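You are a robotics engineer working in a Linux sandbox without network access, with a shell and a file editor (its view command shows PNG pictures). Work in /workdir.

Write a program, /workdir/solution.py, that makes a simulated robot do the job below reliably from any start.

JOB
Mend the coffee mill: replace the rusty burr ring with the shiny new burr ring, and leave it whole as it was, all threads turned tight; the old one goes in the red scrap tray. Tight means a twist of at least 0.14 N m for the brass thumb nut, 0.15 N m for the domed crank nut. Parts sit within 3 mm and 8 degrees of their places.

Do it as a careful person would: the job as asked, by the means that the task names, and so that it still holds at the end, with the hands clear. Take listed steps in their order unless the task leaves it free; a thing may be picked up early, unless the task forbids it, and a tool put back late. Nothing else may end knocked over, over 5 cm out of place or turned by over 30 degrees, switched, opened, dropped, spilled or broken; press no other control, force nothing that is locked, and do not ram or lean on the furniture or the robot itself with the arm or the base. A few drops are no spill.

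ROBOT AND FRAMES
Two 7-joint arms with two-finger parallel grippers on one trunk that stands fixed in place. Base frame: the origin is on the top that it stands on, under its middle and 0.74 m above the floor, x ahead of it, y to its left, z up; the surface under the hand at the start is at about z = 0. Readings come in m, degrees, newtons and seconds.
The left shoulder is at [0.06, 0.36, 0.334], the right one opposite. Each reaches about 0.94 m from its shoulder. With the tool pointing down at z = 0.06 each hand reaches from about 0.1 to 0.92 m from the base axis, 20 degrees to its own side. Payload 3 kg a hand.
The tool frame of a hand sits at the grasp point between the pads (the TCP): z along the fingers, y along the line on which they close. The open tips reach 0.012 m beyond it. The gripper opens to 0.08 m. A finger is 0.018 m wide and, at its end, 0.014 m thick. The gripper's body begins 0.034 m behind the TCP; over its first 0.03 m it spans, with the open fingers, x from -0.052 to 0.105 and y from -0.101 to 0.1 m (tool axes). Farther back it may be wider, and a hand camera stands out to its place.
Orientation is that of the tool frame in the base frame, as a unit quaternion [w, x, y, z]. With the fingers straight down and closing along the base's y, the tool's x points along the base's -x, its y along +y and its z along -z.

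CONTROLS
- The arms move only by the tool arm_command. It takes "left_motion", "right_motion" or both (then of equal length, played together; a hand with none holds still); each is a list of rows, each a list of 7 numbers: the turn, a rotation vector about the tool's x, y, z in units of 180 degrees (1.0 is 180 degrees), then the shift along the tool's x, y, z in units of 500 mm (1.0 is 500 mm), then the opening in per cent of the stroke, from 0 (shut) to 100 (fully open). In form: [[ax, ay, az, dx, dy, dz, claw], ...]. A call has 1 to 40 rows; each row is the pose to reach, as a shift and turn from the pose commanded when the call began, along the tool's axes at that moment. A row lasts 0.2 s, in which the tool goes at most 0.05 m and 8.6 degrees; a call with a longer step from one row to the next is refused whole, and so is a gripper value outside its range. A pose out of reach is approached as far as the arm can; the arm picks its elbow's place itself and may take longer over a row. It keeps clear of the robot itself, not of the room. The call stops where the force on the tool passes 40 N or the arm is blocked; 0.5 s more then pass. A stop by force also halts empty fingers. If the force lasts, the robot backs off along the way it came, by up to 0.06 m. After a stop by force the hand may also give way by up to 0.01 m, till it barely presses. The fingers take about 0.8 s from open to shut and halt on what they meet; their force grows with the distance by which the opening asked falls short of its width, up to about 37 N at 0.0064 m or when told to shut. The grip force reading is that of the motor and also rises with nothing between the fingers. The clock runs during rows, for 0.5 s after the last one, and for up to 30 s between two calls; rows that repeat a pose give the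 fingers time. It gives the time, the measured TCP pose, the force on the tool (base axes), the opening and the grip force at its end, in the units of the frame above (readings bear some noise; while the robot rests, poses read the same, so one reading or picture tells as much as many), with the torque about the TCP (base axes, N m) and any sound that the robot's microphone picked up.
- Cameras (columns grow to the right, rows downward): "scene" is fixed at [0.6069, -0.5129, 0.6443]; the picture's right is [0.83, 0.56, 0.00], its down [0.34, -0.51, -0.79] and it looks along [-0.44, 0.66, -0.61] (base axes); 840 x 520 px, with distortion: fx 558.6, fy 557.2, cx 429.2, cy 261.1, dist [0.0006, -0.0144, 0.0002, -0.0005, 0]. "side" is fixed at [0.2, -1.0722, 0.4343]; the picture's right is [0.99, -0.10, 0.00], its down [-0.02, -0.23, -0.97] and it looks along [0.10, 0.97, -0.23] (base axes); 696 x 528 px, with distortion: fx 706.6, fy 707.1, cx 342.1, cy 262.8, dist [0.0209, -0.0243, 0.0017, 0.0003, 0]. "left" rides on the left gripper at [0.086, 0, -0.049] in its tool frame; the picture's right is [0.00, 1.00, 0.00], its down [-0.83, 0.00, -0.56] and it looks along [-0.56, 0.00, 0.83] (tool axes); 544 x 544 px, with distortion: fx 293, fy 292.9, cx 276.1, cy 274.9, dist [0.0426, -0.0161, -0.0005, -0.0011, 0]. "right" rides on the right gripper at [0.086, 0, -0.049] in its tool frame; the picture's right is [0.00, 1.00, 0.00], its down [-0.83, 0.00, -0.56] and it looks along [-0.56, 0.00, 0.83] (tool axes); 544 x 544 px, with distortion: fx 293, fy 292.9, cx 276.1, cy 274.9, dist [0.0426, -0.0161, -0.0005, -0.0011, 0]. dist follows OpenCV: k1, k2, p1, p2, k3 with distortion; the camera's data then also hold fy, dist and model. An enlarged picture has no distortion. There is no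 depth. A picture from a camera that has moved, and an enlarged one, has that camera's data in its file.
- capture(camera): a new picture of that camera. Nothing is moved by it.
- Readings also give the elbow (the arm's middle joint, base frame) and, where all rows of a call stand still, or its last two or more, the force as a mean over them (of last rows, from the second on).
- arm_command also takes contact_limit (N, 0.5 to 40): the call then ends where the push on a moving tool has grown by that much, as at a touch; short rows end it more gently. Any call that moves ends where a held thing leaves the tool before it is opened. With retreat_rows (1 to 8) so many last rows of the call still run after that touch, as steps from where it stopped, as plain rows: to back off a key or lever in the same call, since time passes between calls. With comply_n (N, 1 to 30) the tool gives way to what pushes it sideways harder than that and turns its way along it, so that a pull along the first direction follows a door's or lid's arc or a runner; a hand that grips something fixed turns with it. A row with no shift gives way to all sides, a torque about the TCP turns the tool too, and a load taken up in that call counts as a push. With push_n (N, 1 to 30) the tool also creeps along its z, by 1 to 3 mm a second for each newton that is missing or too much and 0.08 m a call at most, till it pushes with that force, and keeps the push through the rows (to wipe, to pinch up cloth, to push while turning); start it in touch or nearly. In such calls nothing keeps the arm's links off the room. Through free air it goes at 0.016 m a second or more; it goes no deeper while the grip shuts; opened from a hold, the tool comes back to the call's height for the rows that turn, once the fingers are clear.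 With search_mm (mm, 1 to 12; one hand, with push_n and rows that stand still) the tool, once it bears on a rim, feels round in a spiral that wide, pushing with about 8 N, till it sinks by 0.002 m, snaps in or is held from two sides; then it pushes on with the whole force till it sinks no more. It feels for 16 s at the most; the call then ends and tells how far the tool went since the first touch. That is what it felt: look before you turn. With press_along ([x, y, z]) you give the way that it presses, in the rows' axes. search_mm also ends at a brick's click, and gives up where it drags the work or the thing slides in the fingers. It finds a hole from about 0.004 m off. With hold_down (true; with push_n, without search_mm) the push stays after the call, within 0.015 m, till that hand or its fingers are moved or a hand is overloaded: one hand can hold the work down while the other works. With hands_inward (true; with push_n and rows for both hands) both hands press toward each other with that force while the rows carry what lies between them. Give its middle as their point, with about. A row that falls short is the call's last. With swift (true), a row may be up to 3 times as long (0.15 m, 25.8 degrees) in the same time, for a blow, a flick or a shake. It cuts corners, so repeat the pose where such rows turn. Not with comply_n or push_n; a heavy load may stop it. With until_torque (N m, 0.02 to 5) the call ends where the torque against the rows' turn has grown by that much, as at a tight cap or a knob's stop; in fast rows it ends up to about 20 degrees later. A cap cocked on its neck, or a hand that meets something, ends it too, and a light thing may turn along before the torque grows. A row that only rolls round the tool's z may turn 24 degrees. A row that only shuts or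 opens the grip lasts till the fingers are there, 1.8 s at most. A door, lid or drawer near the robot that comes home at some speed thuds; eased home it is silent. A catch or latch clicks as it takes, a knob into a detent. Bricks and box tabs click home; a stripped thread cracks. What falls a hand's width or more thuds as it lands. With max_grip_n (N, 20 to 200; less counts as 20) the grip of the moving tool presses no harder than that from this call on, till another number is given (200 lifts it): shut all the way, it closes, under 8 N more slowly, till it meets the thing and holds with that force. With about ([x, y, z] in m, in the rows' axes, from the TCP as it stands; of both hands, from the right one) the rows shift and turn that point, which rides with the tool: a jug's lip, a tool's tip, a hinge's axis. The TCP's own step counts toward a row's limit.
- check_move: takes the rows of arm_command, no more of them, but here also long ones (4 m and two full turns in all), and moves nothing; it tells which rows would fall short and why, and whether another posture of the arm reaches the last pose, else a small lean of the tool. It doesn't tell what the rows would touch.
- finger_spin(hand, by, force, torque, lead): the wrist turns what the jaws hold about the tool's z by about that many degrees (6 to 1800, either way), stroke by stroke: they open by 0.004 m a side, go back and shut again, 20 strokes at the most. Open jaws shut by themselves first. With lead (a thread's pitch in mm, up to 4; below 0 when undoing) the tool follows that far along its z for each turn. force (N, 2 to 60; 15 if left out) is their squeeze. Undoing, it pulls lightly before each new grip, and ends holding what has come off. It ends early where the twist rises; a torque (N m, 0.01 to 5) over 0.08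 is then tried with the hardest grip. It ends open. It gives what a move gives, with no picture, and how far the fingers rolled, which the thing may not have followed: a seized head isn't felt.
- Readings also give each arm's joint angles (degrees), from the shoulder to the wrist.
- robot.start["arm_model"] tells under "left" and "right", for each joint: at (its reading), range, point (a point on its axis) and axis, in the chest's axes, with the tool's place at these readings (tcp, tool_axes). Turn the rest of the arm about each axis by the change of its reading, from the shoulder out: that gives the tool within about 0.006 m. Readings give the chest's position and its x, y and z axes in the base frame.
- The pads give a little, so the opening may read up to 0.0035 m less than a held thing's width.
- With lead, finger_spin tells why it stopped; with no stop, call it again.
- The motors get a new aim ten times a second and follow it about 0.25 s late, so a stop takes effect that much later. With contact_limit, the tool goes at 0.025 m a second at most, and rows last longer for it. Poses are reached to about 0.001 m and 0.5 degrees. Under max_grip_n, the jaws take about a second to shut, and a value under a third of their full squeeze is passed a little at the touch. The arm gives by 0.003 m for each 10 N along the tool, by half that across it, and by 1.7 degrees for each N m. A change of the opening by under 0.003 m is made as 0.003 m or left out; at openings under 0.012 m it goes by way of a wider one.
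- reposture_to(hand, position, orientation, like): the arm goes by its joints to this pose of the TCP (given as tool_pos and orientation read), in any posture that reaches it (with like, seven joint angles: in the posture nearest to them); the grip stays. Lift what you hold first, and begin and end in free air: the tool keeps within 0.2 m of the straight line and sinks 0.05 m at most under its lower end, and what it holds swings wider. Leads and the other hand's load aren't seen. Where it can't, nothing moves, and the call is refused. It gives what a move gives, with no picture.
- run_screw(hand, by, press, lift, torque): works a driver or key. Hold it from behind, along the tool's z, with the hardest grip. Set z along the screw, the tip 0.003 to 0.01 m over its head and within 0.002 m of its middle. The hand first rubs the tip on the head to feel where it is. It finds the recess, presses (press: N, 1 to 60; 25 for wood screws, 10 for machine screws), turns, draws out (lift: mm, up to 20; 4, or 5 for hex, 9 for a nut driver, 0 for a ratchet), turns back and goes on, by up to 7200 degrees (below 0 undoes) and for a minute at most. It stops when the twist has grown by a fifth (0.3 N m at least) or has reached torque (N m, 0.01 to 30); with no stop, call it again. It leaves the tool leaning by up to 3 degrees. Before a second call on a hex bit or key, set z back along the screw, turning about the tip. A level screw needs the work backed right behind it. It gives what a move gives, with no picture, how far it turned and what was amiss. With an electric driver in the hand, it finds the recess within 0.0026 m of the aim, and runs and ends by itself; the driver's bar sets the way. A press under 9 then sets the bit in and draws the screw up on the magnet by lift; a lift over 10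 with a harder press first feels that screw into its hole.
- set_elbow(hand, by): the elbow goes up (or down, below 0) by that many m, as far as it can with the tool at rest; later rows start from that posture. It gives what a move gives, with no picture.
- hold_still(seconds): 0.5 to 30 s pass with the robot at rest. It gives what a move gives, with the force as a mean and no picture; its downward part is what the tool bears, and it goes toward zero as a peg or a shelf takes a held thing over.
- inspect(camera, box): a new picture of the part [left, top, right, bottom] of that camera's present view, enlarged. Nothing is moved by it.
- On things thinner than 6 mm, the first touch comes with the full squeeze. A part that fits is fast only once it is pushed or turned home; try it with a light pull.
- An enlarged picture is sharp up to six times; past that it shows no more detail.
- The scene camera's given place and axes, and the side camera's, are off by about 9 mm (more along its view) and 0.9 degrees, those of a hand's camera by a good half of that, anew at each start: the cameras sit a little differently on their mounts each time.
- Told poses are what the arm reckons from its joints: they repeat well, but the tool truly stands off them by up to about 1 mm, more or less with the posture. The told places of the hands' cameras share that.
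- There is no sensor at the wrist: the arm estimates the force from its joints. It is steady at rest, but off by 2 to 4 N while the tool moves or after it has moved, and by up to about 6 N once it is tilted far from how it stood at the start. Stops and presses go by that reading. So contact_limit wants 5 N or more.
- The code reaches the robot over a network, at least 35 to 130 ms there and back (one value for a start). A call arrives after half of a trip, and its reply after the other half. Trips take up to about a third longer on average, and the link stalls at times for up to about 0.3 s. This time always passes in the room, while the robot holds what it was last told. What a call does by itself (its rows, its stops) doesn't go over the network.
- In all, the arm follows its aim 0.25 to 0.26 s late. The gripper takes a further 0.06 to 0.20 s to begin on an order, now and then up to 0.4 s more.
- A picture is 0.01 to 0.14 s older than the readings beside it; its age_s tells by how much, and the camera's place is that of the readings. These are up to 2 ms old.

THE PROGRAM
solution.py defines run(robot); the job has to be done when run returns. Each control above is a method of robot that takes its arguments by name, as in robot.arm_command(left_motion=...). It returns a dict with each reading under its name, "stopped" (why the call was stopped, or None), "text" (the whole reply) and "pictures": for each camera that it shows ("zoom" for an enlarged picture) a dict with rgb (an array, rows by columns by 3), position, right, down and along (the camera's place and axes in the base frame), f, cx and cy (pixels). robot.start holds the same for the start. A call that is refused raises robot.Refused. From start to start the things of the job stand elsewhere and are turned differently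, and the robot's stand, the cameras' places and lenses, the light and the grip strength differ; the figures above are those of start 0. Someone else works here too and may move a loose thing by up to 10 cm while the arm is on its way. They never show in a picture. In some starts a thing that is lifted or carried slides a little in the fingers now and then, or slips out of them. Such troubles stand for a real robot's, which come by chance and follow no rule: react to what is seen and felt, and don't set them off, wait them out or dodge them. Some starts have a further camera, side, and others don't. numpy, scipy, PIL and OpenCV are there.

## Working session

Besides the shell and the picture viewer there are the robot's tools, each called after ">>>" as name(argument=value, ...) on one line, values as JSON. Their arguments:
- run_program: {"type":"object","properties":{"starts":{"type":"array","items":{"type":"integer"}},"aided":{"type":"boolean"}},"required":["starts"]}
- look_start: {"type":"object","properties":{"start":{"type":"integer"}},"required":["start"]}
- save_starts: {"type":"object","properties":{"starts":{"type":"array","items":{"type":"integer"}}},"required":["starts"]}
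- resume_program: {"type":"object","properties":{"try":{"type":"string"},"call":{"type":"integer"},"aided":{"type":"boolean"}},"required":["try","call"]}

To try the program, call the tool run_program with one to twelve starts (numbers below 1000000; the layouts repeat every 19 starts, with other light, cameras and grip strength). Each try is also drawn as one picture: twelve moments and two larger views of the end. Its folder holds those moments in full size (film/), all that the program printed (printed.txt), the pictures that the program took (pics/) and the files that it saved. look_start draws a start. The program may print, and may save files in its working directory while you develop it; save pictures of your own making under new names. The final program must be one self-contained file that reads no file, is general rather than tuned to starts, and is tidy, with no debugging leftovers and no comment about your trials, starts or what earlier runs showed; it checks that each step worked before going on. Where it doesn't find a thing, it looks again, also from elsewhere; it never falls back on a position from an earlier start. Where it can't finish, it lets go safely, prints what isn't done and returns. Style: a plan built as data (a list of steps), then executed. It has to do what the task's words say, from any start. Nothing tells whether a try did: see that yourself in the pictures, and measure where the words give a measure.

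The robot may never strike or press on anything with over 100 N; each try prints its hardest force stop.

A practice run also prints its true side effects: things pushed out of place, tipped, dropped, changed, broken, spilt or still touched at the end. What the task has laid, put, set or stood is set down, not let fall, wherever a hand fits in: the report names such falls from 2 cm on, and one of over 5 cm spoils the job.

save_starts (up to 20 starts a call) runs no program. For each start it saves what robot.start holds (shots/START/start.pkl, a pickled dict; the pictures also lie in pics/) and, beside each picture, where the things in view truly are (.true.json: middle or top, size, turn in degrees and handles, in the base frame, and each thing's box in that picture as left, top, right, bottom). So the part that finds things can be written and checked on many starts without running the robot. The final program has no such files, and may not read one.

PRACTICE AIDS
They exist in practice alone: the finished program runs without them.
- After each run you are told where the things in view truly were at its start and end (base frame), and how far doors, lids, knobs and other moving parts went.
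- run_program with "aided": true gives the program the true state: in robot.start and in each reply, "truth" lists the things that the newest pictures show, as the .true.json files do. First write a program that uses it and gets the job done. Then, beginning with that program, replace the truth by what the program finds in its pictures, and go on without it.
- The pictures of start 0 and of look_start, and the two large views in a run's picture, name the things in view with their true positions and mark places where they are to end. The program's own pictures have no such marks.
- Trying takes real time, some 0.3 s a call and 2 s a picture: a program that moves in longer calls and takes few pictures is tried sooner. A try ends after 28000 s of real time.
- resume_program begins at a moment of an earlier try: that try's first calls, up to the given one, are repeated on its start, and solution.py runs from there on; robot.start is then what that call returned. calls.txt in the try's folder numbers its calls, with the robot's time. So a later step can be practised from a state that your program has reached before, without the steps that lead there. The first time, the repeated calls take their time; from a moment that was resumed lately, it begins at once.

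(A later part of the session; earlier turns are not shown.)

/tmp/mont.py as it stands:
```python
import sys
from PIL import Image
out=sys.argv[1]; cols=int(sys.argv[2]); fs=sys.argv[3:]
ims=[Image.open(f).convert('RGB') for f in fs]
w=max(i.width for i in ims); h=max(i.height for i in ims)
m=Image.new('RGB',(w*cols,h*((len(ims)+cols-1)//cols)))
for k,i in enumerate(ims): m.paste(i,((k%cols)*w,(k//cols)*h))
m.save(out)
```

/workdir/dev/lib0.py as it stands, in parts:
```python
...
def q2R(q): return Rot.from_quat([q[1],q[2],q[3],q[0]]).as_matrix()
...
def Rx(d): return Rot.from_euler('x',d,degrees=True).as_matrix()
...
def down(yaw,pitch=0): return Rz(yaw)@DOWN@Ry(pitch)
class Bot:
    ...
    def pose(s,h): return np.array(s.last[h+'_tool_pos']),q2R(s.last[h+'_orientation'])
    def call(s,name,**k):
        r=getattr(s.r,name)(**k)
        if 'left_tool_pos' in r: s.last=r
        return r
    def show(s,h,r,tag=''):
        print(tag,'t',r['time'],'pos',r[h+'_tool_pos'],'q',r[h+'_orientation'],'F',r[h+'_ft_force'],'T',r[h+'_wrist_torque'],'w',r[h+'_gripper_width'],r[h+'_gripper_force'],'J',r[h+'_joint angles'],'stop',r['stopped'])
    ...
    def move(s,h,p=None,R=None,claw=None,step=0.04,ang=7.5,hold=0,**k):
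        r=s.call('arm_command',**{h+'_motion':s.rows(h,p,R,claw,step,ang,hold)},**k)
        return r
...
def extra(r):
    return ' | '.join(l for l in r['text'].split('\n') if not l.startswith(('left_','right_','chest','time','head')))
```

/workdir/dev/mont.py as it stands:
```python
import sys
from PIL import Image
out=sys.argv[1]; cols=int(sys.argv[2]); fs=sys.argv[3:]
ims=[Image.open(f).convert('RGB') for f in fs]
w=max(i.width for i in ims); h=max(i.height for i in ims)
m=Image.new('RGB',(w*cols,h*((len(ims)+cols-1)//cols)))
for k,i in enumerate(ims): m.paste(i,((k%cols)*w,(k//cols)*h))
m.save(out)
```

View /tmp/b.png

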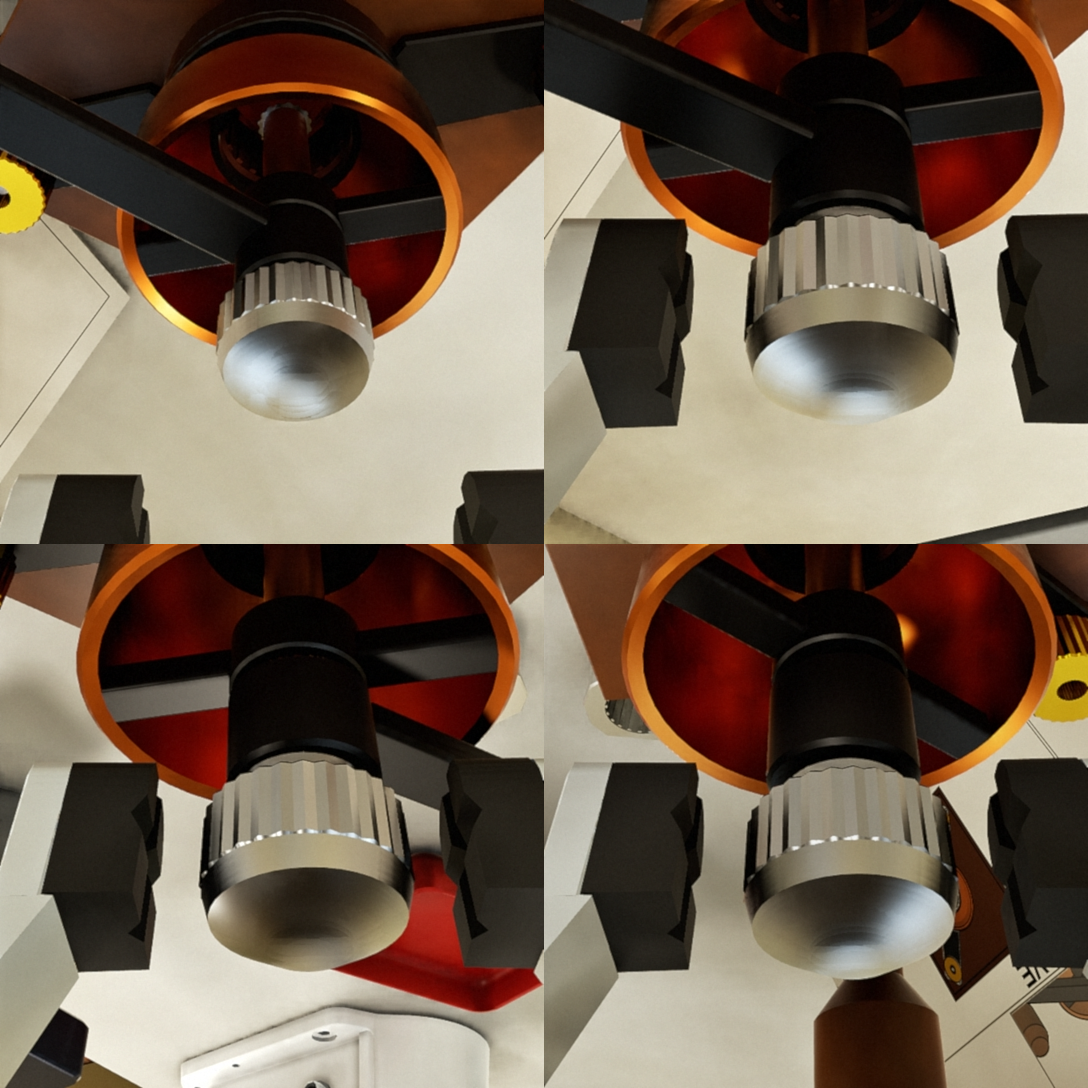

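```bash
cd /workdir; cat >> dev/lib0.py <<'E'
def tr(r,*names):
    for x in r['truth']:
        if any(n in x['name'] for n in names): print('   T',x['name'],x.get('centre'),x['yaw'],x.get('tilt'),x.get('foot_top_z'))
def look_at(eye,target,up=(0,0,1)):
    """tool pose whose camera is at eye and looks at target; picture-up = up"""
    a=np.array(target,float)-eye; a/=np.linalg.norm(a)
    r=np.cross(a,up); r/=np.linalg.norm(r); d=np.cross(a,r)
    C=np.array([r,d,a]).T
    Ct=np.array([[0,1,0],[-0.8259,0,-0.5639],[-0.5639,0,0.8259]]).T
    R=C@Ct.T
    return np.array(eye)-R@np.array([0.086,0,-0.049]),R
E
cat dev/lib0.py > solution.py; cat >> solution.py <<'E'
def run(robot):
    b=Bot(robot); h='right'
    r=b.call('finger_spin',hand=h,by=-1800,force=20,lead=-1.0); b.show(h,r); print(extra(r))
    r=robot.inspect(camera=h,box=[170,300,380,510]); tr(r,'crank','box')
    r=b.call('finger_spin',hand=h,by=-1800,force=20,lead=-1.0) if r0 else None
r0=False
E
```

```text
(no output)
```

>>> resume_program(try="003_start3", call=11, aided=true)

```text
start 3: the program ran to its end; ended at 164 s after 2 calls; force stops 0; side effects: none; picture: runs/004_start3/film.png
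truly, at the start (base frame, m): coffee mill box middle [0.275, 0.17, 0.087], turned -64.0 degrees; grounds drawer middle [0.26, 0.163, 0.031], turned -64.0 degrees; shiny new burr ring middle [0.262, -0.001, 0.011], turned 11.0 degrees; copper hopper middle [0.275, 0.17, 0.118], turned -19.0 degrees; mill crank middle [0.292, 0.134, 0.166], turned -64.0 degrees; brass thumb nut middle [0.339, 0.148, 0.103], turned -64.0 degrees; brass thumb nut middle [0.211, 0.192, 0.103], turned -64.0 degrees; domed crank nut middle [0.275, 0.17, 0.171], turned -64.0 degrees; rusty burr ring middle [0.275, 0.17, 0.093], turned -64.0 degrees; scrap top [0.176, -0.197, 0.004], turned -63.0 degrees; leaflet middle [0.49, 0.045, 0.133], turned -92.0 degrees
truly, at the end (base frame, m): coffee mill box middle [0.275, 0.17, 0.087], turned -64.0 degrees; grounds drawer middle [0.26, 0.163, 0.031], turned -64.0 degrees; shiny new burr ring middle [0.262, -0.001, 0.011], turned 11.0 degrees; copper hopper middle [0.275, 0.17, 0.118], turned -19.0 degrees; mill crank middle [0.292, 0.133, 0.163], turned -64.0 degrees; brass thumb nut middle [0.339, 0.148, 0.103], turned -64.0 degrees; brass thumb nut middle [0.211, 0.192, 0.103], turned -64.0 degrees; domed crank nut middle [0.275, 0.17, 0.176], turned 156.0 degrees; rusty burr ring middle [0.275, 0.17, 0.093], turned -64.0 degrees; scrap top [0.176, -0.197, 0.004], turned -63.0 degrees; leaflet middle [0.49, 0.045, 0.133], turned -92.0 degrees; red scrap tray middle [0.176, -0.197, 0.011], turned -63.0 degrees
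 t 163.7 pos [0.2746, 0.17, 0.1786] q [-0.003, 0.567, 0.824, 0.004] F [-0.7, -0.9, 1.8] T [0.14, -0.07, 0.02] w 0.037 0.1 J [5.3, 36.0, 66.2, 119.9, -42.7, 52.0, -194.8] stop None
fingers rolled: -900.0 | strokes: 6
   T coffee mill box [0.275, 0.17, 0.087] -64.0 0 [0.0, 0.174]
   T mill crank [0.292, 0.133, 0.163] -64.0 5 [0.141, 0.186]
   T domed crank nut [0.275, 0.17, 0.176] 156.0 0 [0.167, 0.186]
```

```bash
cd /workdir; ls runs
```

```text
002_start9
003_start3
004_start3
```

```bash
cd /workdir; cat >> dev/lib0.py <<'E'
def strokes(n,deg,shut,opened,pitch=0.001,z0=0.0,a0=0.0,last_hold=False):
    """rows for n strokes of deg (positive tightens), starting open at the stroke's start"""
    rows=[];k=int(np.ceil(abs(deg)/23.9)); z=z0
    row=lambda a,z,c:[0,0,a/180,0,0,z/0.5,c]
    for s in range(n):
        rows.append(row(a0,z,shut))
        dz=deg/360*pitch
        for i in range(1,k+1): rows.append(row(a0+deg*i/k,z+dz*i/k,shut))
        z+=dz
        rows.append(row(a0+deg,z,shut))
        if last_hold and s==n-1: break
        rows.append(row(a0+deg,z,opened))
        for i in range(1,k+1): rows.append(row(a0+deg*(k-i)/k,z,opened))
        rows.append(row(a0,z,opened))
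    return rows
E
cat dev/lib0.py > solution.py; cat >> solution.py <<'E'
import time
def run(robot):
    b=Bot(robot); h='right'
    b.last=robot.hold_still(seconds=0.5)
    b.claw[h]=40
    r=b.move(h,[0.275,0.17,0.178],down(-170),claw=40,ang=8); b.show(h,r)
    r=b.move(h,[0.275,0.17,0.178],down(-20),claw=40,ang=8); b.show(h,r); print(extra(r))
    for i in range(8):
        try:
            r=b.call('arm_command',right_motion=strokes(1,-180,26,40)); b.show(h,r); tr(r,'crank nut')
        except robot.Refused as e:
            print(e); return
        if i in (3,7): r=robot.inspect(camera=h,box=[170,300,380,510]); tr(r,'crank','box')
E
```

```text
(no output)
```

>>> resume_program(try="004_start3", call=12, aided=true)

```text
start 3: the program ran to its end; ended at 180 s after 13 calls; force stops 0; side effects: cm top is still touched; picture: runs/005_start3/film.png
truly, at the start (base frame, m): coffee mill box middle [0.275, 0.17, 0.087], turned -64.0 degrees; grounds drawer middle [0.26, 0.163, 0.031], turned -64.0 degrees; shiny new burr ring middle [0.262, -0.001, 0.011], turned 11.0 degrees; copper hopper middle [0.275, 0.17, 0.118], turned -19.0 degrees; mill crank middle [0.292, 0.134, 0.166], turned -64.0 degrees; brass thumb nut middle [0.339, 0.148, 0.103], turned -64.0 degrees; brass thumb nut middle [0.211, 0.192, 0.103], turned -64.0 degrees; domed crank nut middle [0.275, 0.17, 0.171], turned -64.0 degrees; rusty burr ring middle [0.275, 0.17, 0.093], turned -64.0 degrees; scrap top [0.176, -0.197, 0.004], turned -63.0 degrees; leaflet middle [0.49, 0.045, 0.133], turned -92.0 degrees
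truly, at the end (base frame, m): coffee mill box middle [0.275, 0.17, 0.087], turned -64.0 degrees; grounds drawer middle [0.26, 0.163, 0.031], turned -64.0 degrees; shiny new burr ring middle [0.262, -0.001, 0.011], turned 11.0 degrees; copper hopper middle [0.275, 0.17, 0.118], turned -19.0 degrees; mill crank middle [0.292, 0.133, 0.163], turned -64.0 degrees; brass thumb nut middle [0.339, 0.148, 0.103], turned -64.0 degrees; brass thumb nut middle [0.211, 0.192, 0.103], turned -64.0 degrees; domed crank nut middle [0.275, 0.17, 0.176], turned 155.0 degrees; rusty burr ring middle [0.275, 0.17, 0.093], turned -64.0 degrees; scrap top [0.176, -0.197, 0.004], turned -63.0 degrees; leaflet middle [0.49, 0.045, 0.133], turned -92.0 degrees; red scrap tray middle [0.176, -0.197, 0.011], turned -63.0 degrees
t its end (1 is at the shoulder); short by 0.0 m and 3.0 degrees) | right joints allow a turn about the tool's z of: [330.0, 0.0]
 t 173.5 pos [0.2752, 0.1696, 0.1775] q [0.001, 0.333, 0.943, 0.001] F [0.3, -1.2, -0.4] T [0.12, -0.02, -0.15] w 0.023 19.5 J [-3.4, 87.9, 95.2, 115.8, -86.0, 93.8, -208.4] stop None
   T domed crank nut [0.275, 0.17, 0.176] 155.0 0 [0.167, 0.186]
 t 174.5 pos [0.2752, 0.1696, 0.1775] q [0.001, 0.333, 0.943, 0.001] F [0.5, -1.3, -0.4] T [0.13, -0.02, -0.12] w 0.023 19.6 J [-3.4, 87.9, 95.2, 115.8, -86.0, 93.8, -208.4] stop None
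   T domed crank nut [0.275, 0.17, 0.176] 155.0 0 [0.167, 0.186]
 t 175.4 pos [0.2752, 0.1696, 0.1775] q [0.001, 0.333, 0.943, 0.001] F [0.4, -1.2, -0.3] T [0.12, -0.03, -0.13] w 0.023 19.6 J [-3.4, 87.9, 95.2, 115.8, -86.0, 93.8, -208.4] stop None
   T domed crank nut [0.275, 0.17, 0.176] 155.0 0 [0.167, 0.186]
 t 176.4 pos [0.2752, 0.1696, 0.1775] q [0.001, 0.333, 0.943, 0.001] F [0.4, -1.2, -0.4] T [0.11, -0.02, -0.13] w 0.023 19.5 J [-3.4, 87.9, 95.2, 115.8, -86.0, 93.8, -208.4] stop None
   T domed crank nut [0.275, 0.17, 0.176] 155.0 0 [0.167, 0.186]
   T coffee mill box [0.275, 0.17, 0.087] -64.0 0 [0.0, 0.174]
   T mill crank [0.292, 0.133, 0.163] -64.0 5 [0.141, 0.186]
   T domed crank nut [0.275, 0.17, 0.176] 155.0 0 [0.167, 0.186]
 t 177.4 pos [0.2752, 0.1696, 0.1775] q [0.001, 0.333, 0.943, 0.001] F [0.5, -1.3, -0.4] T [0.12, -0.03, -0.14] w 0.023 19.6 J [-3.4, 87.9, 95.2, 115.8, -86.0, 93.8, -208.4] stop None
   T domed crank nut [0.275, 0.17, 0.176] 155.0 0 [0.167, 0.186]
 t 178.4 pos [0.2752, 0.1696, 0.1775] q [0.001, 0.333, 0.943, 0.001] F [0.6, -1.3, -0.4] T [0.13, -0.02, -0.15] w 0.023 19.5 J [-3.4, 87.9, 95.2, 115.8, -86.0, 93.8, -208.4] stop None
   T domed crank nut [0.275, 0.17, 0.176] 155.0 0 [0.167, 0.186]
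 t 179.3 pos [0.2752, 0.1696, 0.1775] q [0.001, 0.333, 0.943, 0.001] F [0.5, -1.2, -0.3] T [0.12, -0.03, -0.13] w 0.023 20.1 J [-3.4, 87.9, 95.2, 115.8, -86.0, 93.8, -208.4] stop None
   T domed crank nut [0.275, 0.17, 0.176] 155.0 0 [0.167, 0.186]
 t 180.3 pos [0.2752, 0.1696, 0.1775] q [0.001, 0.333, 0.943, 0.001] F [0.4, -1.2, -0.3] T [0.11, -0.01, -0.13] w 0.023 19.5 J [-3.4, 87.9, 95.2, 115.8, -86.0, 93.8, -208.4] stop None
   T domed crank nut [0.275, 0.17, 0.176] 155.0 0 [0.167, 0.186]
   T coffee mill box [0.275, 0.17, 0.087] -64.0 0 [0.0, 0.174]
   T mill crank [0.292, 0.133, 0.163] -64.0 5 [0.141, 0.186]
   T domed crank nut [0.275, 0.17, 0.176] 155.0 0 [0.167, 0.186]
```

```bash
cd /workdir; ls runs; cat runs/004_start3/calls.txt; cat runs/005*/printed.txt
```

```text
002_start9
003_start3
004_start3
005_start3
1 1.6 s arm_command
2 1.6 s check_move
3 1.7 s check_move
4 4.6 s arm_command
5 5.8 s arm_command
6 5.8 s inspect
7 7.2 s arm_command
8 7.3 s inspect
9 18.3 s finger_spin
10 18.4 s inspect
11 91.2 s finger_spin
12 163.7 s finger_spin
13 163.7 s inspect
 t 168.0 pos [0.2751, 0.1701, 0.1787] q [0.0, 0.996, 0.085, -0.001] F [0.5, -0.6, 0.2] T [0.01, -0.01, 0.03] w 0.0321 0.1 J [19.5, 24.3, 49.9, 121.1, -25.8, 45.8, -104.4] stop None
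 t 172.1 pos [0.2759, 0.1697, 0.1776] q [0.001, 0.329, 0.944, 0.002] F [-0.3, -1.5, -0.7] T [0.17, -0.13, -0.08] w 0.0321 0.0 J [-3.5, 88.0, 95.3, 115.8, -86.1, 93.8, -209.1] stop None
right hand out of reach, approached as far as the arm can: row 17 (row 17: joint 7 at its end (1 is at the shoulder); short by 0.0 m and 3.0 degrees) | right joints allow a turn about the tool's z of: [330.0, 0.0]
 t 173.5 pos [0.2752, 0.1696, 0.1775] q [0.001, 0.333, 0.943, 0.001] F [0.3, -1.2, -0.4] T [0.12, -0.02, -0.15] w 0.023 19.5 J [-3.4, 87.9, 95.2, 115.8, -86.0, 93.8, -208.4] stop None
   T domed crank nut [0.275, 0.17, 0.176] 155.0 0 [0.167, 0.186]
 t 174.5 pos [0.2752, 0.1696, 0.1775] q [0.001, 0.333, 0.943, 0.001] F [0.5, -1.3, -0.4] T [0.13, -0.02, -0.12] w 0.023 19.6 J [-3.4, 87.9, 95.2, 115.8, -86.0, 93.8, -208.4] stop None
   T domed crank nut [0.275, 0.17, 0.176] 155.0 0 [0.167, 0.186]
 t 175.4 pos [0.2752, 0.1696, 0.1775] q [0.001, 0.333, 0.943, 0.001] F [0.4, -1.2, -0.3] T [0.12, -0.03, -0.13] w 0.023 19.6 J [-3.4, 87.9, 95.2, 115.8, -86.0, 93.8, -208.4] stop None
   T domed crank nut [0.275, 0.17, 0.176] 155.0 0 [0.167, 0.186]
 t 176.4 pos [0.2752, 0.1696, 0.1775] q [0.001, 0.333, 0.943, 0.001] F [0.4, -1.2, -0.4] T [0.11, -0.02, -0.13] w 0.023 19.5 J [-3.4, 87.9, 95.2, 115.8, -86.0, 93.8, -208.4] stop None
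   T domed crank nut [0.275, 0.17, 0.176] 155.0 0 [0.167, 0.186]
   T coffee mill box [0.275, 0.17, 0.087] -64.0 0 [0.0, 0.174]
   T mill crank [0.292, 0.133, 0.163] -64.0 5 [0.141, 0.186]
   T domed crank nut [0.275, 0.17, 0.176] 155.0 0 [0.167, 0.186]
 t 177.4 pos [0.2752, 0.1696, 0.1775] q [0.001, 0.333, 0.943, 0.001] F [0.5, -1.3, -0.4] T [0.12, -0.03, -0.14] w 0.023 19.6 J [-3.4, 87.9, 95.2, 115.8, -86.0, 93.8, -208.4] stop None
   T domed crank nut [0.275, 0.17, 0.176] 155.0 0 [0.167, 0.186]
 t 178.4 pos [0.2752, 0.1696, 0.1775] q [0.001, 0.333, 0.943, 0.001] F [0.6, -1.3, -0.4] T [0.13, -0.02, -0.15] w 0.023 19.5 J [-3.4, 87.9, 95.2, 115.8, -86.0, 93.8, -208.4] stop None
   T domed crank nut [0.275, 0.17, 0.176] 155.0 0 [0.167, 0.186]
 t 179.3 pos [0.2752, 0.1696, 0.1775] q [0.001, 0.333, 0.943, 0.001] F [0.5, -1.2, -0.3] T [0.12, -0.03, -0.13] w 0.023 20.1 J [-3.4, 87.9, 95.2, 115.8, -86.0, 93.8, -208.4] stop None
   T domed crank nut [0.275, 0.17, 0.176] 155.0 0 [0.167, 0.186]
 t 180.3 pos [0.2752, 0.1696, 0.1775] q [0.001, 0.333, 0.943, 0.001] F [0.4, -1.2, -0.3] T [0.11, -0.01, -0.13] w 0.023 19.5 J [-3.4, 87.9, 95.2, 115.8, -86.0, 93.8, -208.4] stop None
   T domed crank nut [0.275, 0.17, 0.176] 155.0 0 [0.167, 0.186]
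   T coffee mill box [0.275, 0.17, 0.087] -64.0 0 [0.0, 0.174]
   T mill crank [0.292, 0.133, 0.163] -64.0 5 [0.141, 0.186]
   T domed crank nut [0.275, 0.17, 0.176] 155.0 0 [0.167, 0.186]
```

```bash
cd /workdir; cat >> dev/lib0.py <<'E'
def proj(p,X):
    d=np.asarray(X,float)-p['position']; z=d@p['along']
    return np.stack([p['cx']+p['f']*(d@p['right'])/z,p['cy']+p['f']*(d@p['down'])/z],-1)
E
cat dev/lib0.py > solution.py; cat >> solution.py <<'E'
def run(robot):
    b=Bot(robot); h='right'
    S=robot.start['pictures']['side']
    def shot():
        p,R=b.pose(h); u=proj(S,p-R[:,2]*0.07)
        r=robot.inspect(camera='side',box=[int(u[0]-165),int(u[1]-125),int(u[0]+165),int(u[1]+125)])
        print(json.dumps({'p':p.tolist(),'R':R.tolist()}))
    P=[0.4,-0.25,0.33]
    b.move(h,P,down(0),claw=40); shot()
    b.move(h,P,down(90)); shot()
    b.move(h,P,down(170)); shot()
    b.move(h,P,down(90)); b.move(h,P,down(0)); b.move(h,P,down(-90)); shot()
    b.move(h,P,down(0))
    b.move(h,[0.45,-0.45,0.4],Rx(-85)@down(0)); shot()
E
```

```text
(no output)
```

>>> run_program(starts=[0], aided=true)

```text
start 0: the program ran to its end; ended at 23 s after 13 calls; force stops 0; side effects: none; picture: runs/006_start0/film.png
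truly, at the start (base frame, m): coffee mill box middle [0.241, 0.198, 0.087], turned -144.0 degrees; grounds drawer middle [0.231, 0.211, 0.031], turned -144.0 degrees; shiny new burr ring middle [0.106, 0.12, 0.011], turned -4.0 degrees; copper hopper middle [0.241, 0.198, 0.118], turned -99.0 degrees; mill crank middle [0.208, 0.175, 0.166], turned -144.0 degrees; brass thumb nut middle [0.23, 0.131, 0.103], turned -144.0 degrees; brass thumb nut middle [0.252, 0.266, 0.103], turned -144.0 degrees; domed crank nut middle [0.241, 0.198, 0.171], turned -144.0 degrees; scrap top [0.283, -0.126, 0.004], turned -125.0 degrees; leaflet middle [0.587, 0.307, 0.133], turned -70.0 degrees
truly, at the end (base frame, m): coffee mill box middle [0.241, 0.198, 0.087], turned -144.0 degrees; grounds drawer middle [0.231, 0.211, 0.031], turned -144.0 degrees; shiny new burr ring middle [0.106, 0.12, 0.011], turned -4.0 degrees; copper hopper middle [0.241, 0.198, 0.118], turned -99.0 degrees; mill crank middle [0.208, 0.175, 0.166], turned -144.0 degrees; brass thumb nut middle [0.23, 0.131, 0.103], turned -144.0 degrees; brass thumb nut middle [0.252, 0.266, 0.103], turned -144.0 degrees; domed crank nut middle [0.241, 0.198, 0.171], turned -144.0 degrees; scrap top [0.283, -0.126, 0.004], turned -125.0 degrees; leaflet middle [0.587, 0.307, 0.133], turned -70.0 degrees
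{"p": [0.3991, -0.25, 0.3298], "R": [[-0.9999900000899993, -0.004003963964324322, 0.001991982072161351], [-0.0039959640363236735, 0.9999840001439988, 0.004003963964324322], [-0.002007981928162647, 0.0039959640363236735, -0.9999900000899993]]}
{"p": [0.4002, -0.25, 0.3298], "R": [[0.0, -1.0, 0.0], [-0.99999599879964, 0.0, 0.0028288486545963794], [-0.0028288486545963794, 0.0, -0.9999959987996401]]}
{"p": [0.3999, -0.2503, 0.3305], "R": [[0.9848537445965184, -0.17337360329816212, -0.002166894927605101], [-0.17337760495084467, -0.9848537445965184, -0.0018187511442225642], [-0.0018187511442225642, 0.002166894927605101, -0.9999959983473174]]}
{"p": [0.3995, -0.2508, 0.3305], "R": [[-3.0008912647056174e-06, 0.9999989997029117, 0.001414420082764581], [0.9999909973262058, -3.0008912647056174e-06, 0.004243260248293743], [0.004243260248293743, 0.001414420082764581, -0.9999899970291175]]}
{"p": [0.4504, -0.4493, 0.4009], "R": [[-0.9999979998199837, -0.0013561220509845887, -0.0014701323119080717], [0.0013561220509845887, 0.0805492494324488, -0.9967497074736726], [0.0014701323119080717, -0.9967497074736726, -0.0805472492524326]]}
```

```bash
cd /workdir; cat > /tmp/grid.py <<'E'
import json,glob,numpy as np,cv2,sys
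sys.path.insert(0,'dev'); from lib0 import *
D=glob.glob('runs/006*')[0]
poses=[json.loads(l) for l in open(D+'/printed.txt') if l.startswith('{')]
out=[]
for f,ps,ax in zip(sorted(glob.glob(D+'/pics/*zoom.png')),poses,[(0,2),(1,2),(0,2),(1,2),(0,1)]):
    c={k:np.array(v) for k,v in json.load(open(f[:-3]+'json')).items()}
    im=cv2.imread(f); p=np.array(ps['p']);R=np.array(ps['R'])
    o=p if ax[1]==2 else p-R[:,2]*0.05
    rng=np.arange(-0.14,0.141,0.02); rz=np.arange(-0.16,0.021,0.02) if ax[1]==2 else rng
    for a in rng:
        for z in rz:
            u=proj(c,o+R[:,ax[0]]*a+R[:,ax[1]]*z); cv2.circle(im,tuple(int(v) for v in u),2,(0,0,255) if abs(a)<1e-6 or abs(z)<1e-6 else (255,0,0),-1)
    for k in ax:
        u=proj(c,o+R[:,k]*0.03); cv2.putText(im,'xyz'[k],tuple(int(v) for v in u),0,0.7,(0,160,0),2)
    cv2.imwrite(f'/tmp/g{len(out)}.png',im); out.append(1)
E
python3 /tmp/grid.py; python3 dev/mont.py /tmp/b.png 2 /tmp/g[0-4].png
```

```text
(no output)
```

View /tmp/b.png

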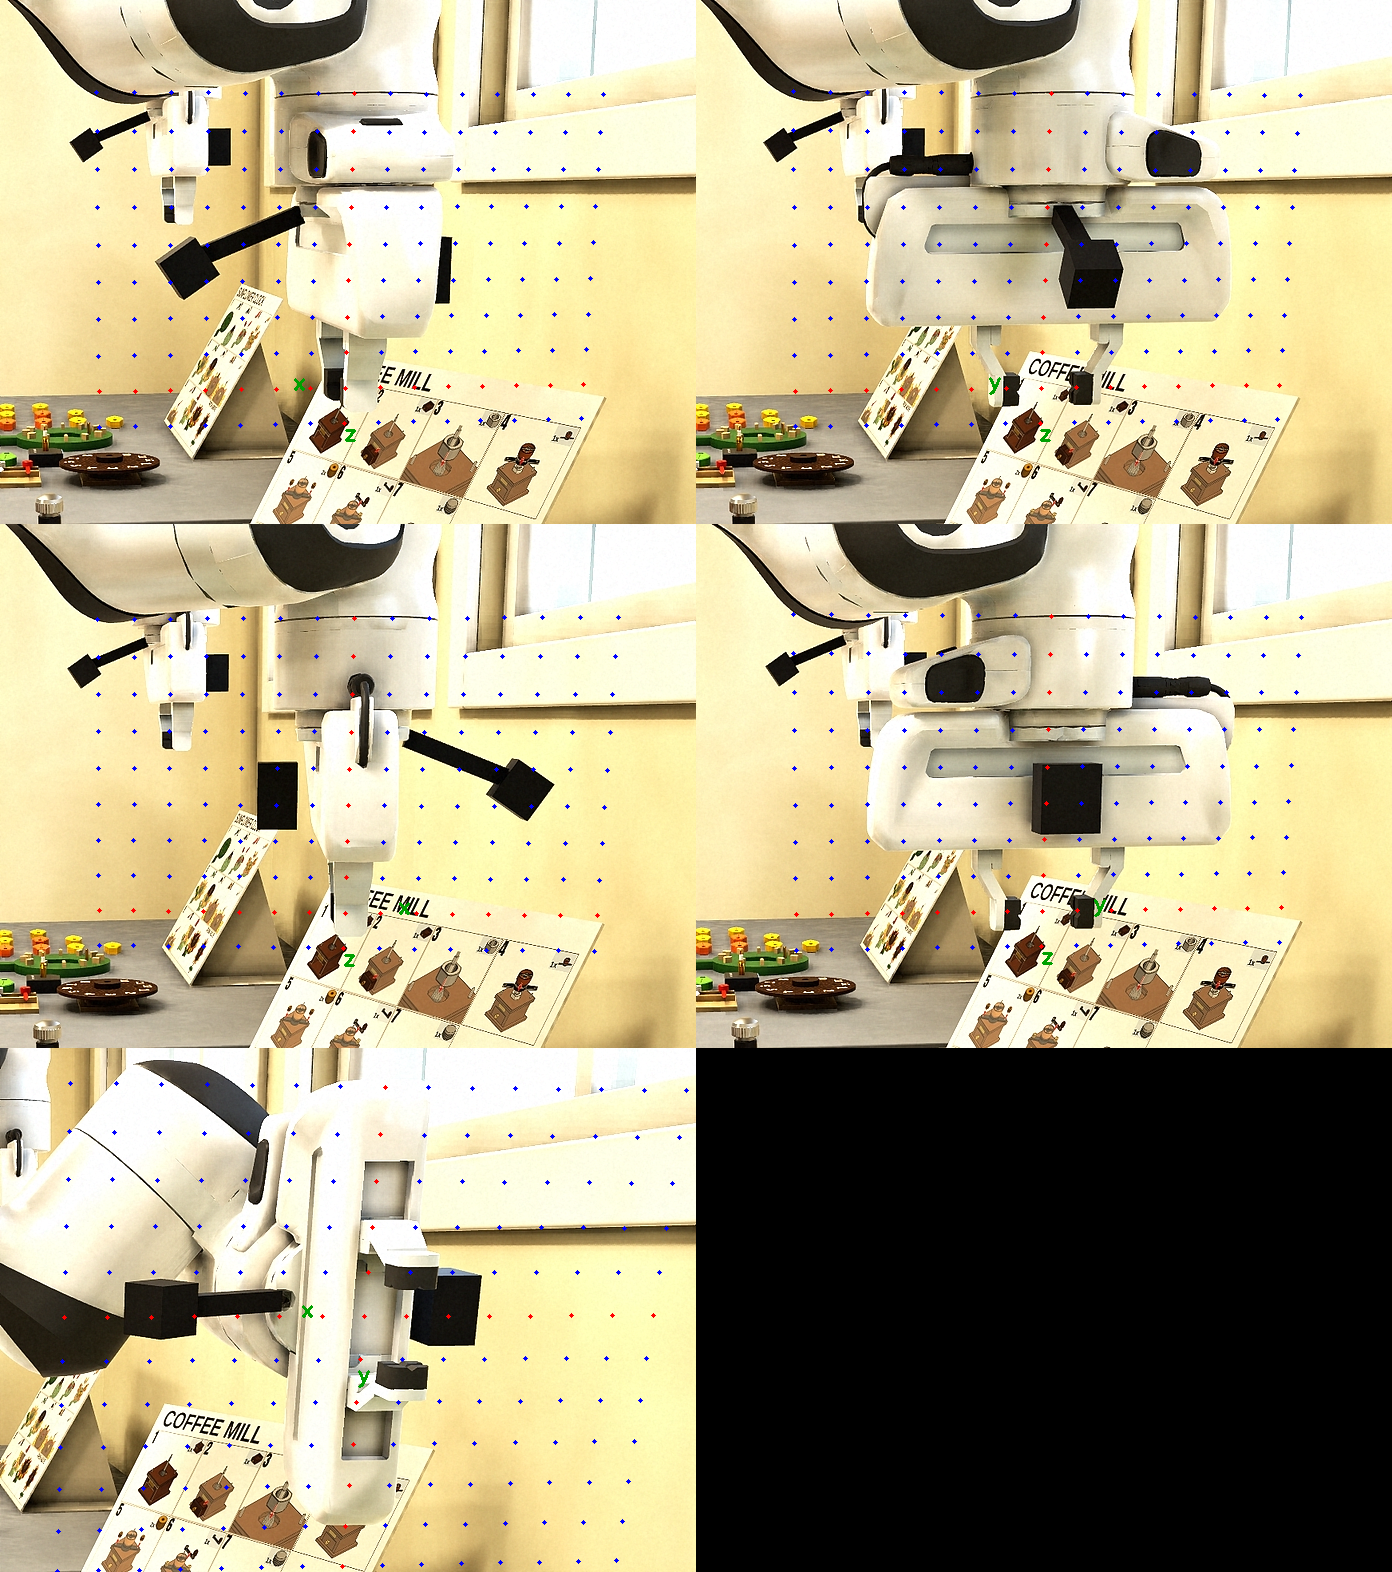

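>>> save_starts(starts=[19,24,43,30,29,33])

```text
shots/19: start.pkl, pics/000_scene.true.json, pics/000_right.true.json, pics/000_left.true.json, pics/000_side.true.json
shots/24: start.pkl, pics/000_scene.true.json, pics/000_right.true.json, pics/000_left.true.json, pics/000_side.true.json
shots/43: start.pkl, pics/000_scene.true.json, pics/000_right.true.json, pics/000_left.true.json, pics/000_side.true.json
shots/30: start.pkl, pics/000_scene.true.json, pics/000_right.true.json, pics/000_left.true.json, pics/000_side.true.json
shots/29: start.pkl, pics/000_scene.true.json, pics/000_right.true.json, pics/000_left.true.json, pics/000_side.true.json
shots/33: start.pkl, pics/000_scene.true.json, pics/000_right.true.json, pics/000_left.true.json, pics/000_side.true.json
```

```bash
cd /workdir; cat > /tmp/summ.py <<'E'
import json,pickle,glob,numpy as np
for s in [0,19,5,24,43,11,30,10,29,14,33]:
    st=pickle.load(open(f'shots/{s}/start.pkl','rb'))
    th={}
    for f in glob.glob(f'shots/{s}/pics/*.true.json'):
        for i,t in enumerate(json.load(open(f))['things']):
            th[t['name']]=(t.get('centre',t.get('top'))[:2],t['yaw'])
    print('==',s,list(st['pictures']),'L',st['left_tool_pos'],'scene',st['pictures']['scene']['position'],st['pictures']['right']['f'],[th.get(k) for k in ['coffee mill box','shiny new burr ring','scrap','leaflet']])
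E
python3 /tmp/summ.py
cat > /tmp/mast.py <<'E'
import pickle,numpy as np,cv2,sys
sys.path.insert(0,'dev'); from lib0 import *
ims=[]
for s,c in [(0,'scene'),(6,'scene'),(15,'scene'),(10,'scene')]:
    p=pickle.load(open(f'shots/{s}/start.pkl','rb'))['pictures'][c]; im=p['rgb'][...,::-1].copy()
    for z in np.arange(0,0.61,0.05):
        for x,col in [(0,(0,0,255)),(-0.05,(255,0,0)),(0.05,(0,255,0))]:
            u=proj(p,[x,0,z]); cv2.circle(im,(int(u[0]),int(u[1])),2,col,-1)
    cv2.imwrite(f'/tmp/g{len(ims)}.png',im); ims.append(1)
E
python3 /tmp/mast.py; python3 dev/mont.py /tmp/b.png 2 /tmp/g[0-3].png
```

```text
== 0 ['scene', 'right', 'left', 'side'] L [0.386, 0.4655, 0.4169] scene [ 0.6069 -0.5129  0.6443] 293.0 [([0.241, 0.198], -144.0), ([0.106, 0.12], -4.0), ([0.283, -0.126], -125.0), ([0.587, 0.307], -70.0)]
== 19 ['scene', 'right', 'left', 'side'] L [0.4528, 0.4963, 0.3618] scene [ 0.4832 -0.4294  0.829 ] 293.0 [([0.241, 0.198], -144.0), ([0.106, 0.119], -4.0), ([0.283, -0.126], -125.0), ([0.587, 0.307], -70.0)]
== 5 ['scene', 'right', 'left', 'side'] L [0.4057, 0.5351, 0.4025] scene [-0.1515 -0.2601  0.8449] 293.0 [([0.13, 0.101], -24.0), ([0.306, 0.22], -110.0), ([0.32, 0.031], -3.0), ([0.6, 0.319], -102.0)]
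== 24 ['scene', 'right', 'left', 'side'] L [0.3928, 0.4871, 0.3894] scene [-0.2152 -0.1361  0.9516] 293.0 [([0.13, 0.101], -24.0), ([0.306, 0.22], -110.0), ([0.32, 0.031], -3.0), ([0.6, 0.319], -102.0)]
== 43 ['scene', 'right', 'left', 'side'] L [0.4518, 0.4868, 0.4137] scene [-0.2335 -0.416   0.7051] 293.0 [([0.13, 0.101], -24.0), ([0.306, 0.22], -110.0), ([0.32, 0.031], -3.0), ([0.6, 0.319], -102.0)]
== 11 ['scene', 'right', 'left', 'side'] L [0.4601, 0.5028, 0.3484] scene [-0.1636  0.7011  0.7778] 293.0 [([0.272, 0.345], -133.0), ([0.381, 0.139], 0.0), ([0.168, 0.023], -121.0), ([0.562, 0.236], -94.0)]
== 30 ['scene', 'right', 'left', 'side'] L [0.3904, 0.5372, 0.4186] scene [0.1092 0.9538 0.6604] 293.0 [([0.271, 0.345], -133.0), ([0.381, 0.139], 0.0), ([0.168, 0.023], -121.0), ([0.562, 0.236], -94.0)]
== 10 ['scene', 'right', 'left', 'side'] L [0.37, 0.5496, 0.4322] scene [0.681  0.4472 0.9861] 293.0 [([0.136, 0.149], -107.0), ([0.194, -0.026], 159.0), ([0.382, 0.053], -77.0), ([0.598, 0.022], -83.0)]
== 29 ['scene', 'right', 'left', 'side'] L [0.3863, 0.5616, 0.4321] scene [-0.0626 -0.2938  0.917 ] 293.0 [([0.137, 0.149], -107.0), ([0.194, -0.026], 159.0), ([0.382, 0.053], -77.0), ([0.598, 0.022], -83.0)]
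== 14 ['scene', 'right', 'left', 'side'] L [0.4948, 0.3336, 0.4128] scene [0.3049 0.849  0.7424] 293.0 [([0.171, 0.028], -64.0), ([0.031, -0.101], -47.0), ([0.394, 0.112], 4.0), ([0.62, 0.058], -85.0)]
== 33 ['scene', 'right', 'left', 'side'] L [0.4746, 0.224, 0.3243] scene [0.2548 0.6319 0.8356] 293.0 [([0.171, 0.028], -64.0), ([0.031, -0.101], -47.0), ([0.394, 0.112], 4.0), ([0.62, 0.058], -85.0)]
```

View /tmp/b.png

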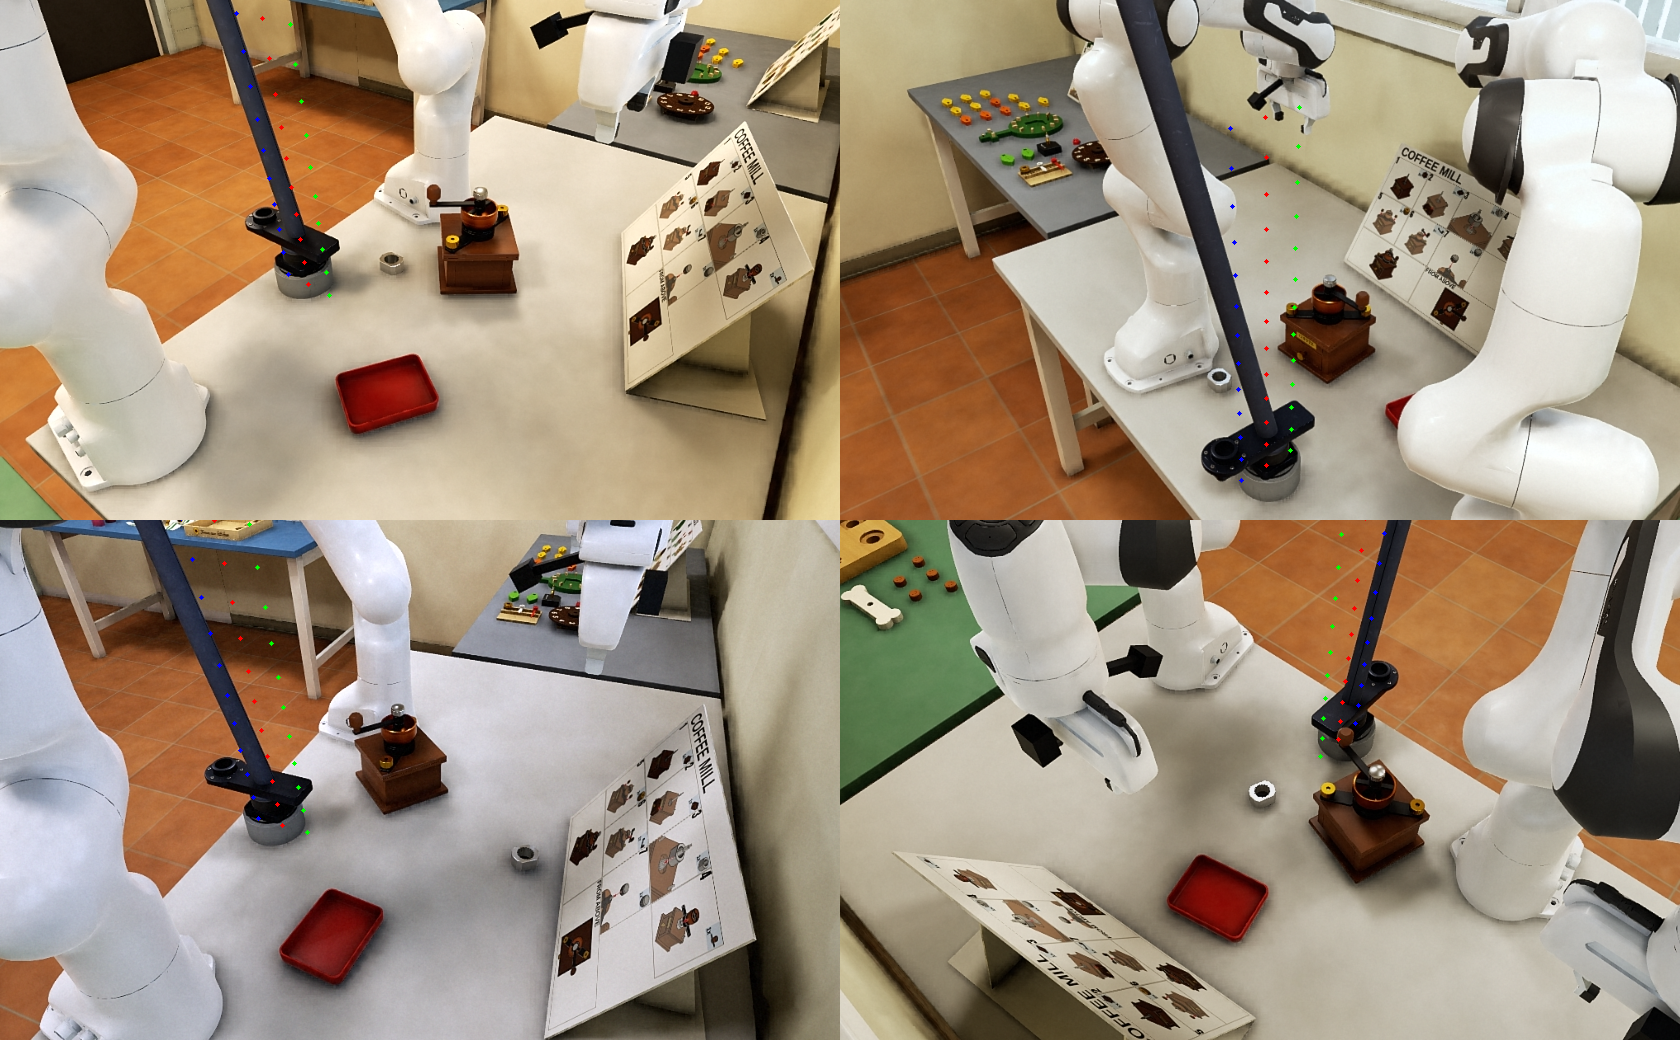

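```bash
cd /workdir; cat >> dev/lib0.py <<'E'
class Hand:
    def __init__(s,robot,h):
        s.r=robot; s.h=h
        s.last=robot.start if h+'_tool_pos' in robot.start else robot.hold_still(seconds=0.5)
        s.yaw=90.; s.sync(); s.claw=s.last[h+'_gripper_width']/0.0008
    def meas(s): return np.array(s.last[s.h+'_tool_pos']),q2R(s.last[s.h+'_orientation'])
    def sync(s):
        s.p,s.R=s.meas(); y=np.degrees(np.arctan2(-s.R[0,1],s.R[1,1])); s.yaw=s.yaw+(y-s.yaw+180)%360-180
    def show(s,tag=''):
        r=s.last;h=s.h;p,R=s.meas(); e=np.degrees(Rot.from_matrix(R@s.R.T).as_rotvec())
        print(f"{tag} t{r['time']} p{np.round(p,4)} err{np.round((p-s.p)*1000,1)} {np.round(e,1)} yaw{s.yaw:.0f} F{r[h+'_ft_force']} T{r[h+'_wrist_torque']} w{r[h+'_gripper_width']} {r[h+'_gripper_force']} J{np.round(r[h+'_joint angles']).astype(int).tolist()}",r['stopped'] or '',extra(r).split('joints allow')[0][:-6])
    def play(s,pts,tag='',**k):
        """pts: list of (p,yaw,claw)"""
        rows=[]
        for p,yaw,c in pts:
            rv=Rot.from_matrix(s.R.T@down(yaw)).as_rotvec()
            n=np.linalg.norm(rv); want=-np.radians(yaw-s.yaw)
            if n>1e-6 and abs(rv[2]-want)>np.pi: rv=rv*(n-2*np.pi)/n
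            rows.append([*map(float,rv/np.pi),*map(float,s.R.T@(np.array(p)-s.p)/0.5),float(c)])
        s.last=s.r.arm_command(**{s.h+'_motion':rows},**k)
        s.claw=pts[-1][2]
        if s.last['stopped'] or 'out of reach' in s.last['text']:
            s.yaw=pts[-1][1]; s.sync()
        else: s.p=np.array(pts[-1][0],float); s.yaw=pts[-1][1]; s.R=down(s.yaw)
        if tag is not None: s.show(tag)
        return s.last
    def line(s,p0,y0,p,yaw,c,step=0.04,ang=8):
        p0=np.array(p0);p=np.array(p)
        n=int(max(1,np.ceil(np.linalg.norm(p-p0)/step),np.ceil(abs(yaw-y0)/ang)))
        return [(p0+(p-p0)*i/n,y0+(yaw-y0)*i/n,c) for i in range(1,n+1)]
    def go(s,p=None,yaw=None,w=None,step=0.04,ang=8,hold=0,tag='go',**k):
        pts=s.line(s.p,s.yaw,s.p if p is None else p,s.yaw if yaw is None else yaw,s.claw if w is None else w/0.0008,step,ang)
        return s.play(pts+[pts[-1]]*hold,tag,**k)
    def dz(s,d,**k): return s.go(s.p+[0,0,d],**k)
    def strokes(s,n,deg,ws,wo,back=True,pitch=0.001,**k):
        """deg>0 loosens (yaw grows)"""
        pts=[];p=s.p.copy();y=s.yaw;a,o=ws/0.0008,wo/0.0008
        for i in range(n):
            q=p+[0,0,deg/360*pitch]
            pts+=[(p,y,a)]+s.line(p,y,q,y+deg,a,ang=23.9)+[(q,y+deg,a)]
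            if back or i<n-1: pts+=[(q,y+deg,o)]+s.line(q,y+deg,q,y,o,ang=23.9)
            p=q
        return s.play(pts,'strokes',**k)
    def spin(s,**k):
        s.last=s.r.finger_spin(hand=s.h,**k); s.sync(); s.claw=s.last[s.h+'_gripper_width']/0.0008; s.show('spin'); print(extra(s.last))
    def zoom(s,X=None,half=105):
        if X is None: u=(276,410)
        else:
            p,R=s.meas(); d=R.T@(np.array(X)-p)-[0.086,0,-0.049]; z=d@[-0.5639,0,0.8259]
            u=(276+293*d[1]/z,275+293*(d@[-0.8259,0,-0.5639])/z)
        u=np.clip(u,half,544-half)
        return s.r.inspect(camera=s.h,box=[int(u[0]-half),int(u[1]-half),int(u[0]+half),int(u[1]+half)])
E
cat dev/lib0.py > solution.py; cat >> solution.py <<'E'
def run(robot):
    L=Hand(robot,'left'); H=Hand(robot,'right')
    L.go([0.35,0.62,0.45],0)
    c=np.array([0.275,0.170,0])
    H.go(c+[0,0,0.3],10,0.032); H.go(c+[0,0,0.174],step=0.03)
    for i in range(6):
        H.strokes(2,180,0.020,0.030); tr(H.last,'crank nut','box')
    H.zoom()
    H.spin(by=-900,force=20,lead=-1.0); tr(H.last,'crank','box')
    H.zoom()
E
```

```text
(no output)
```

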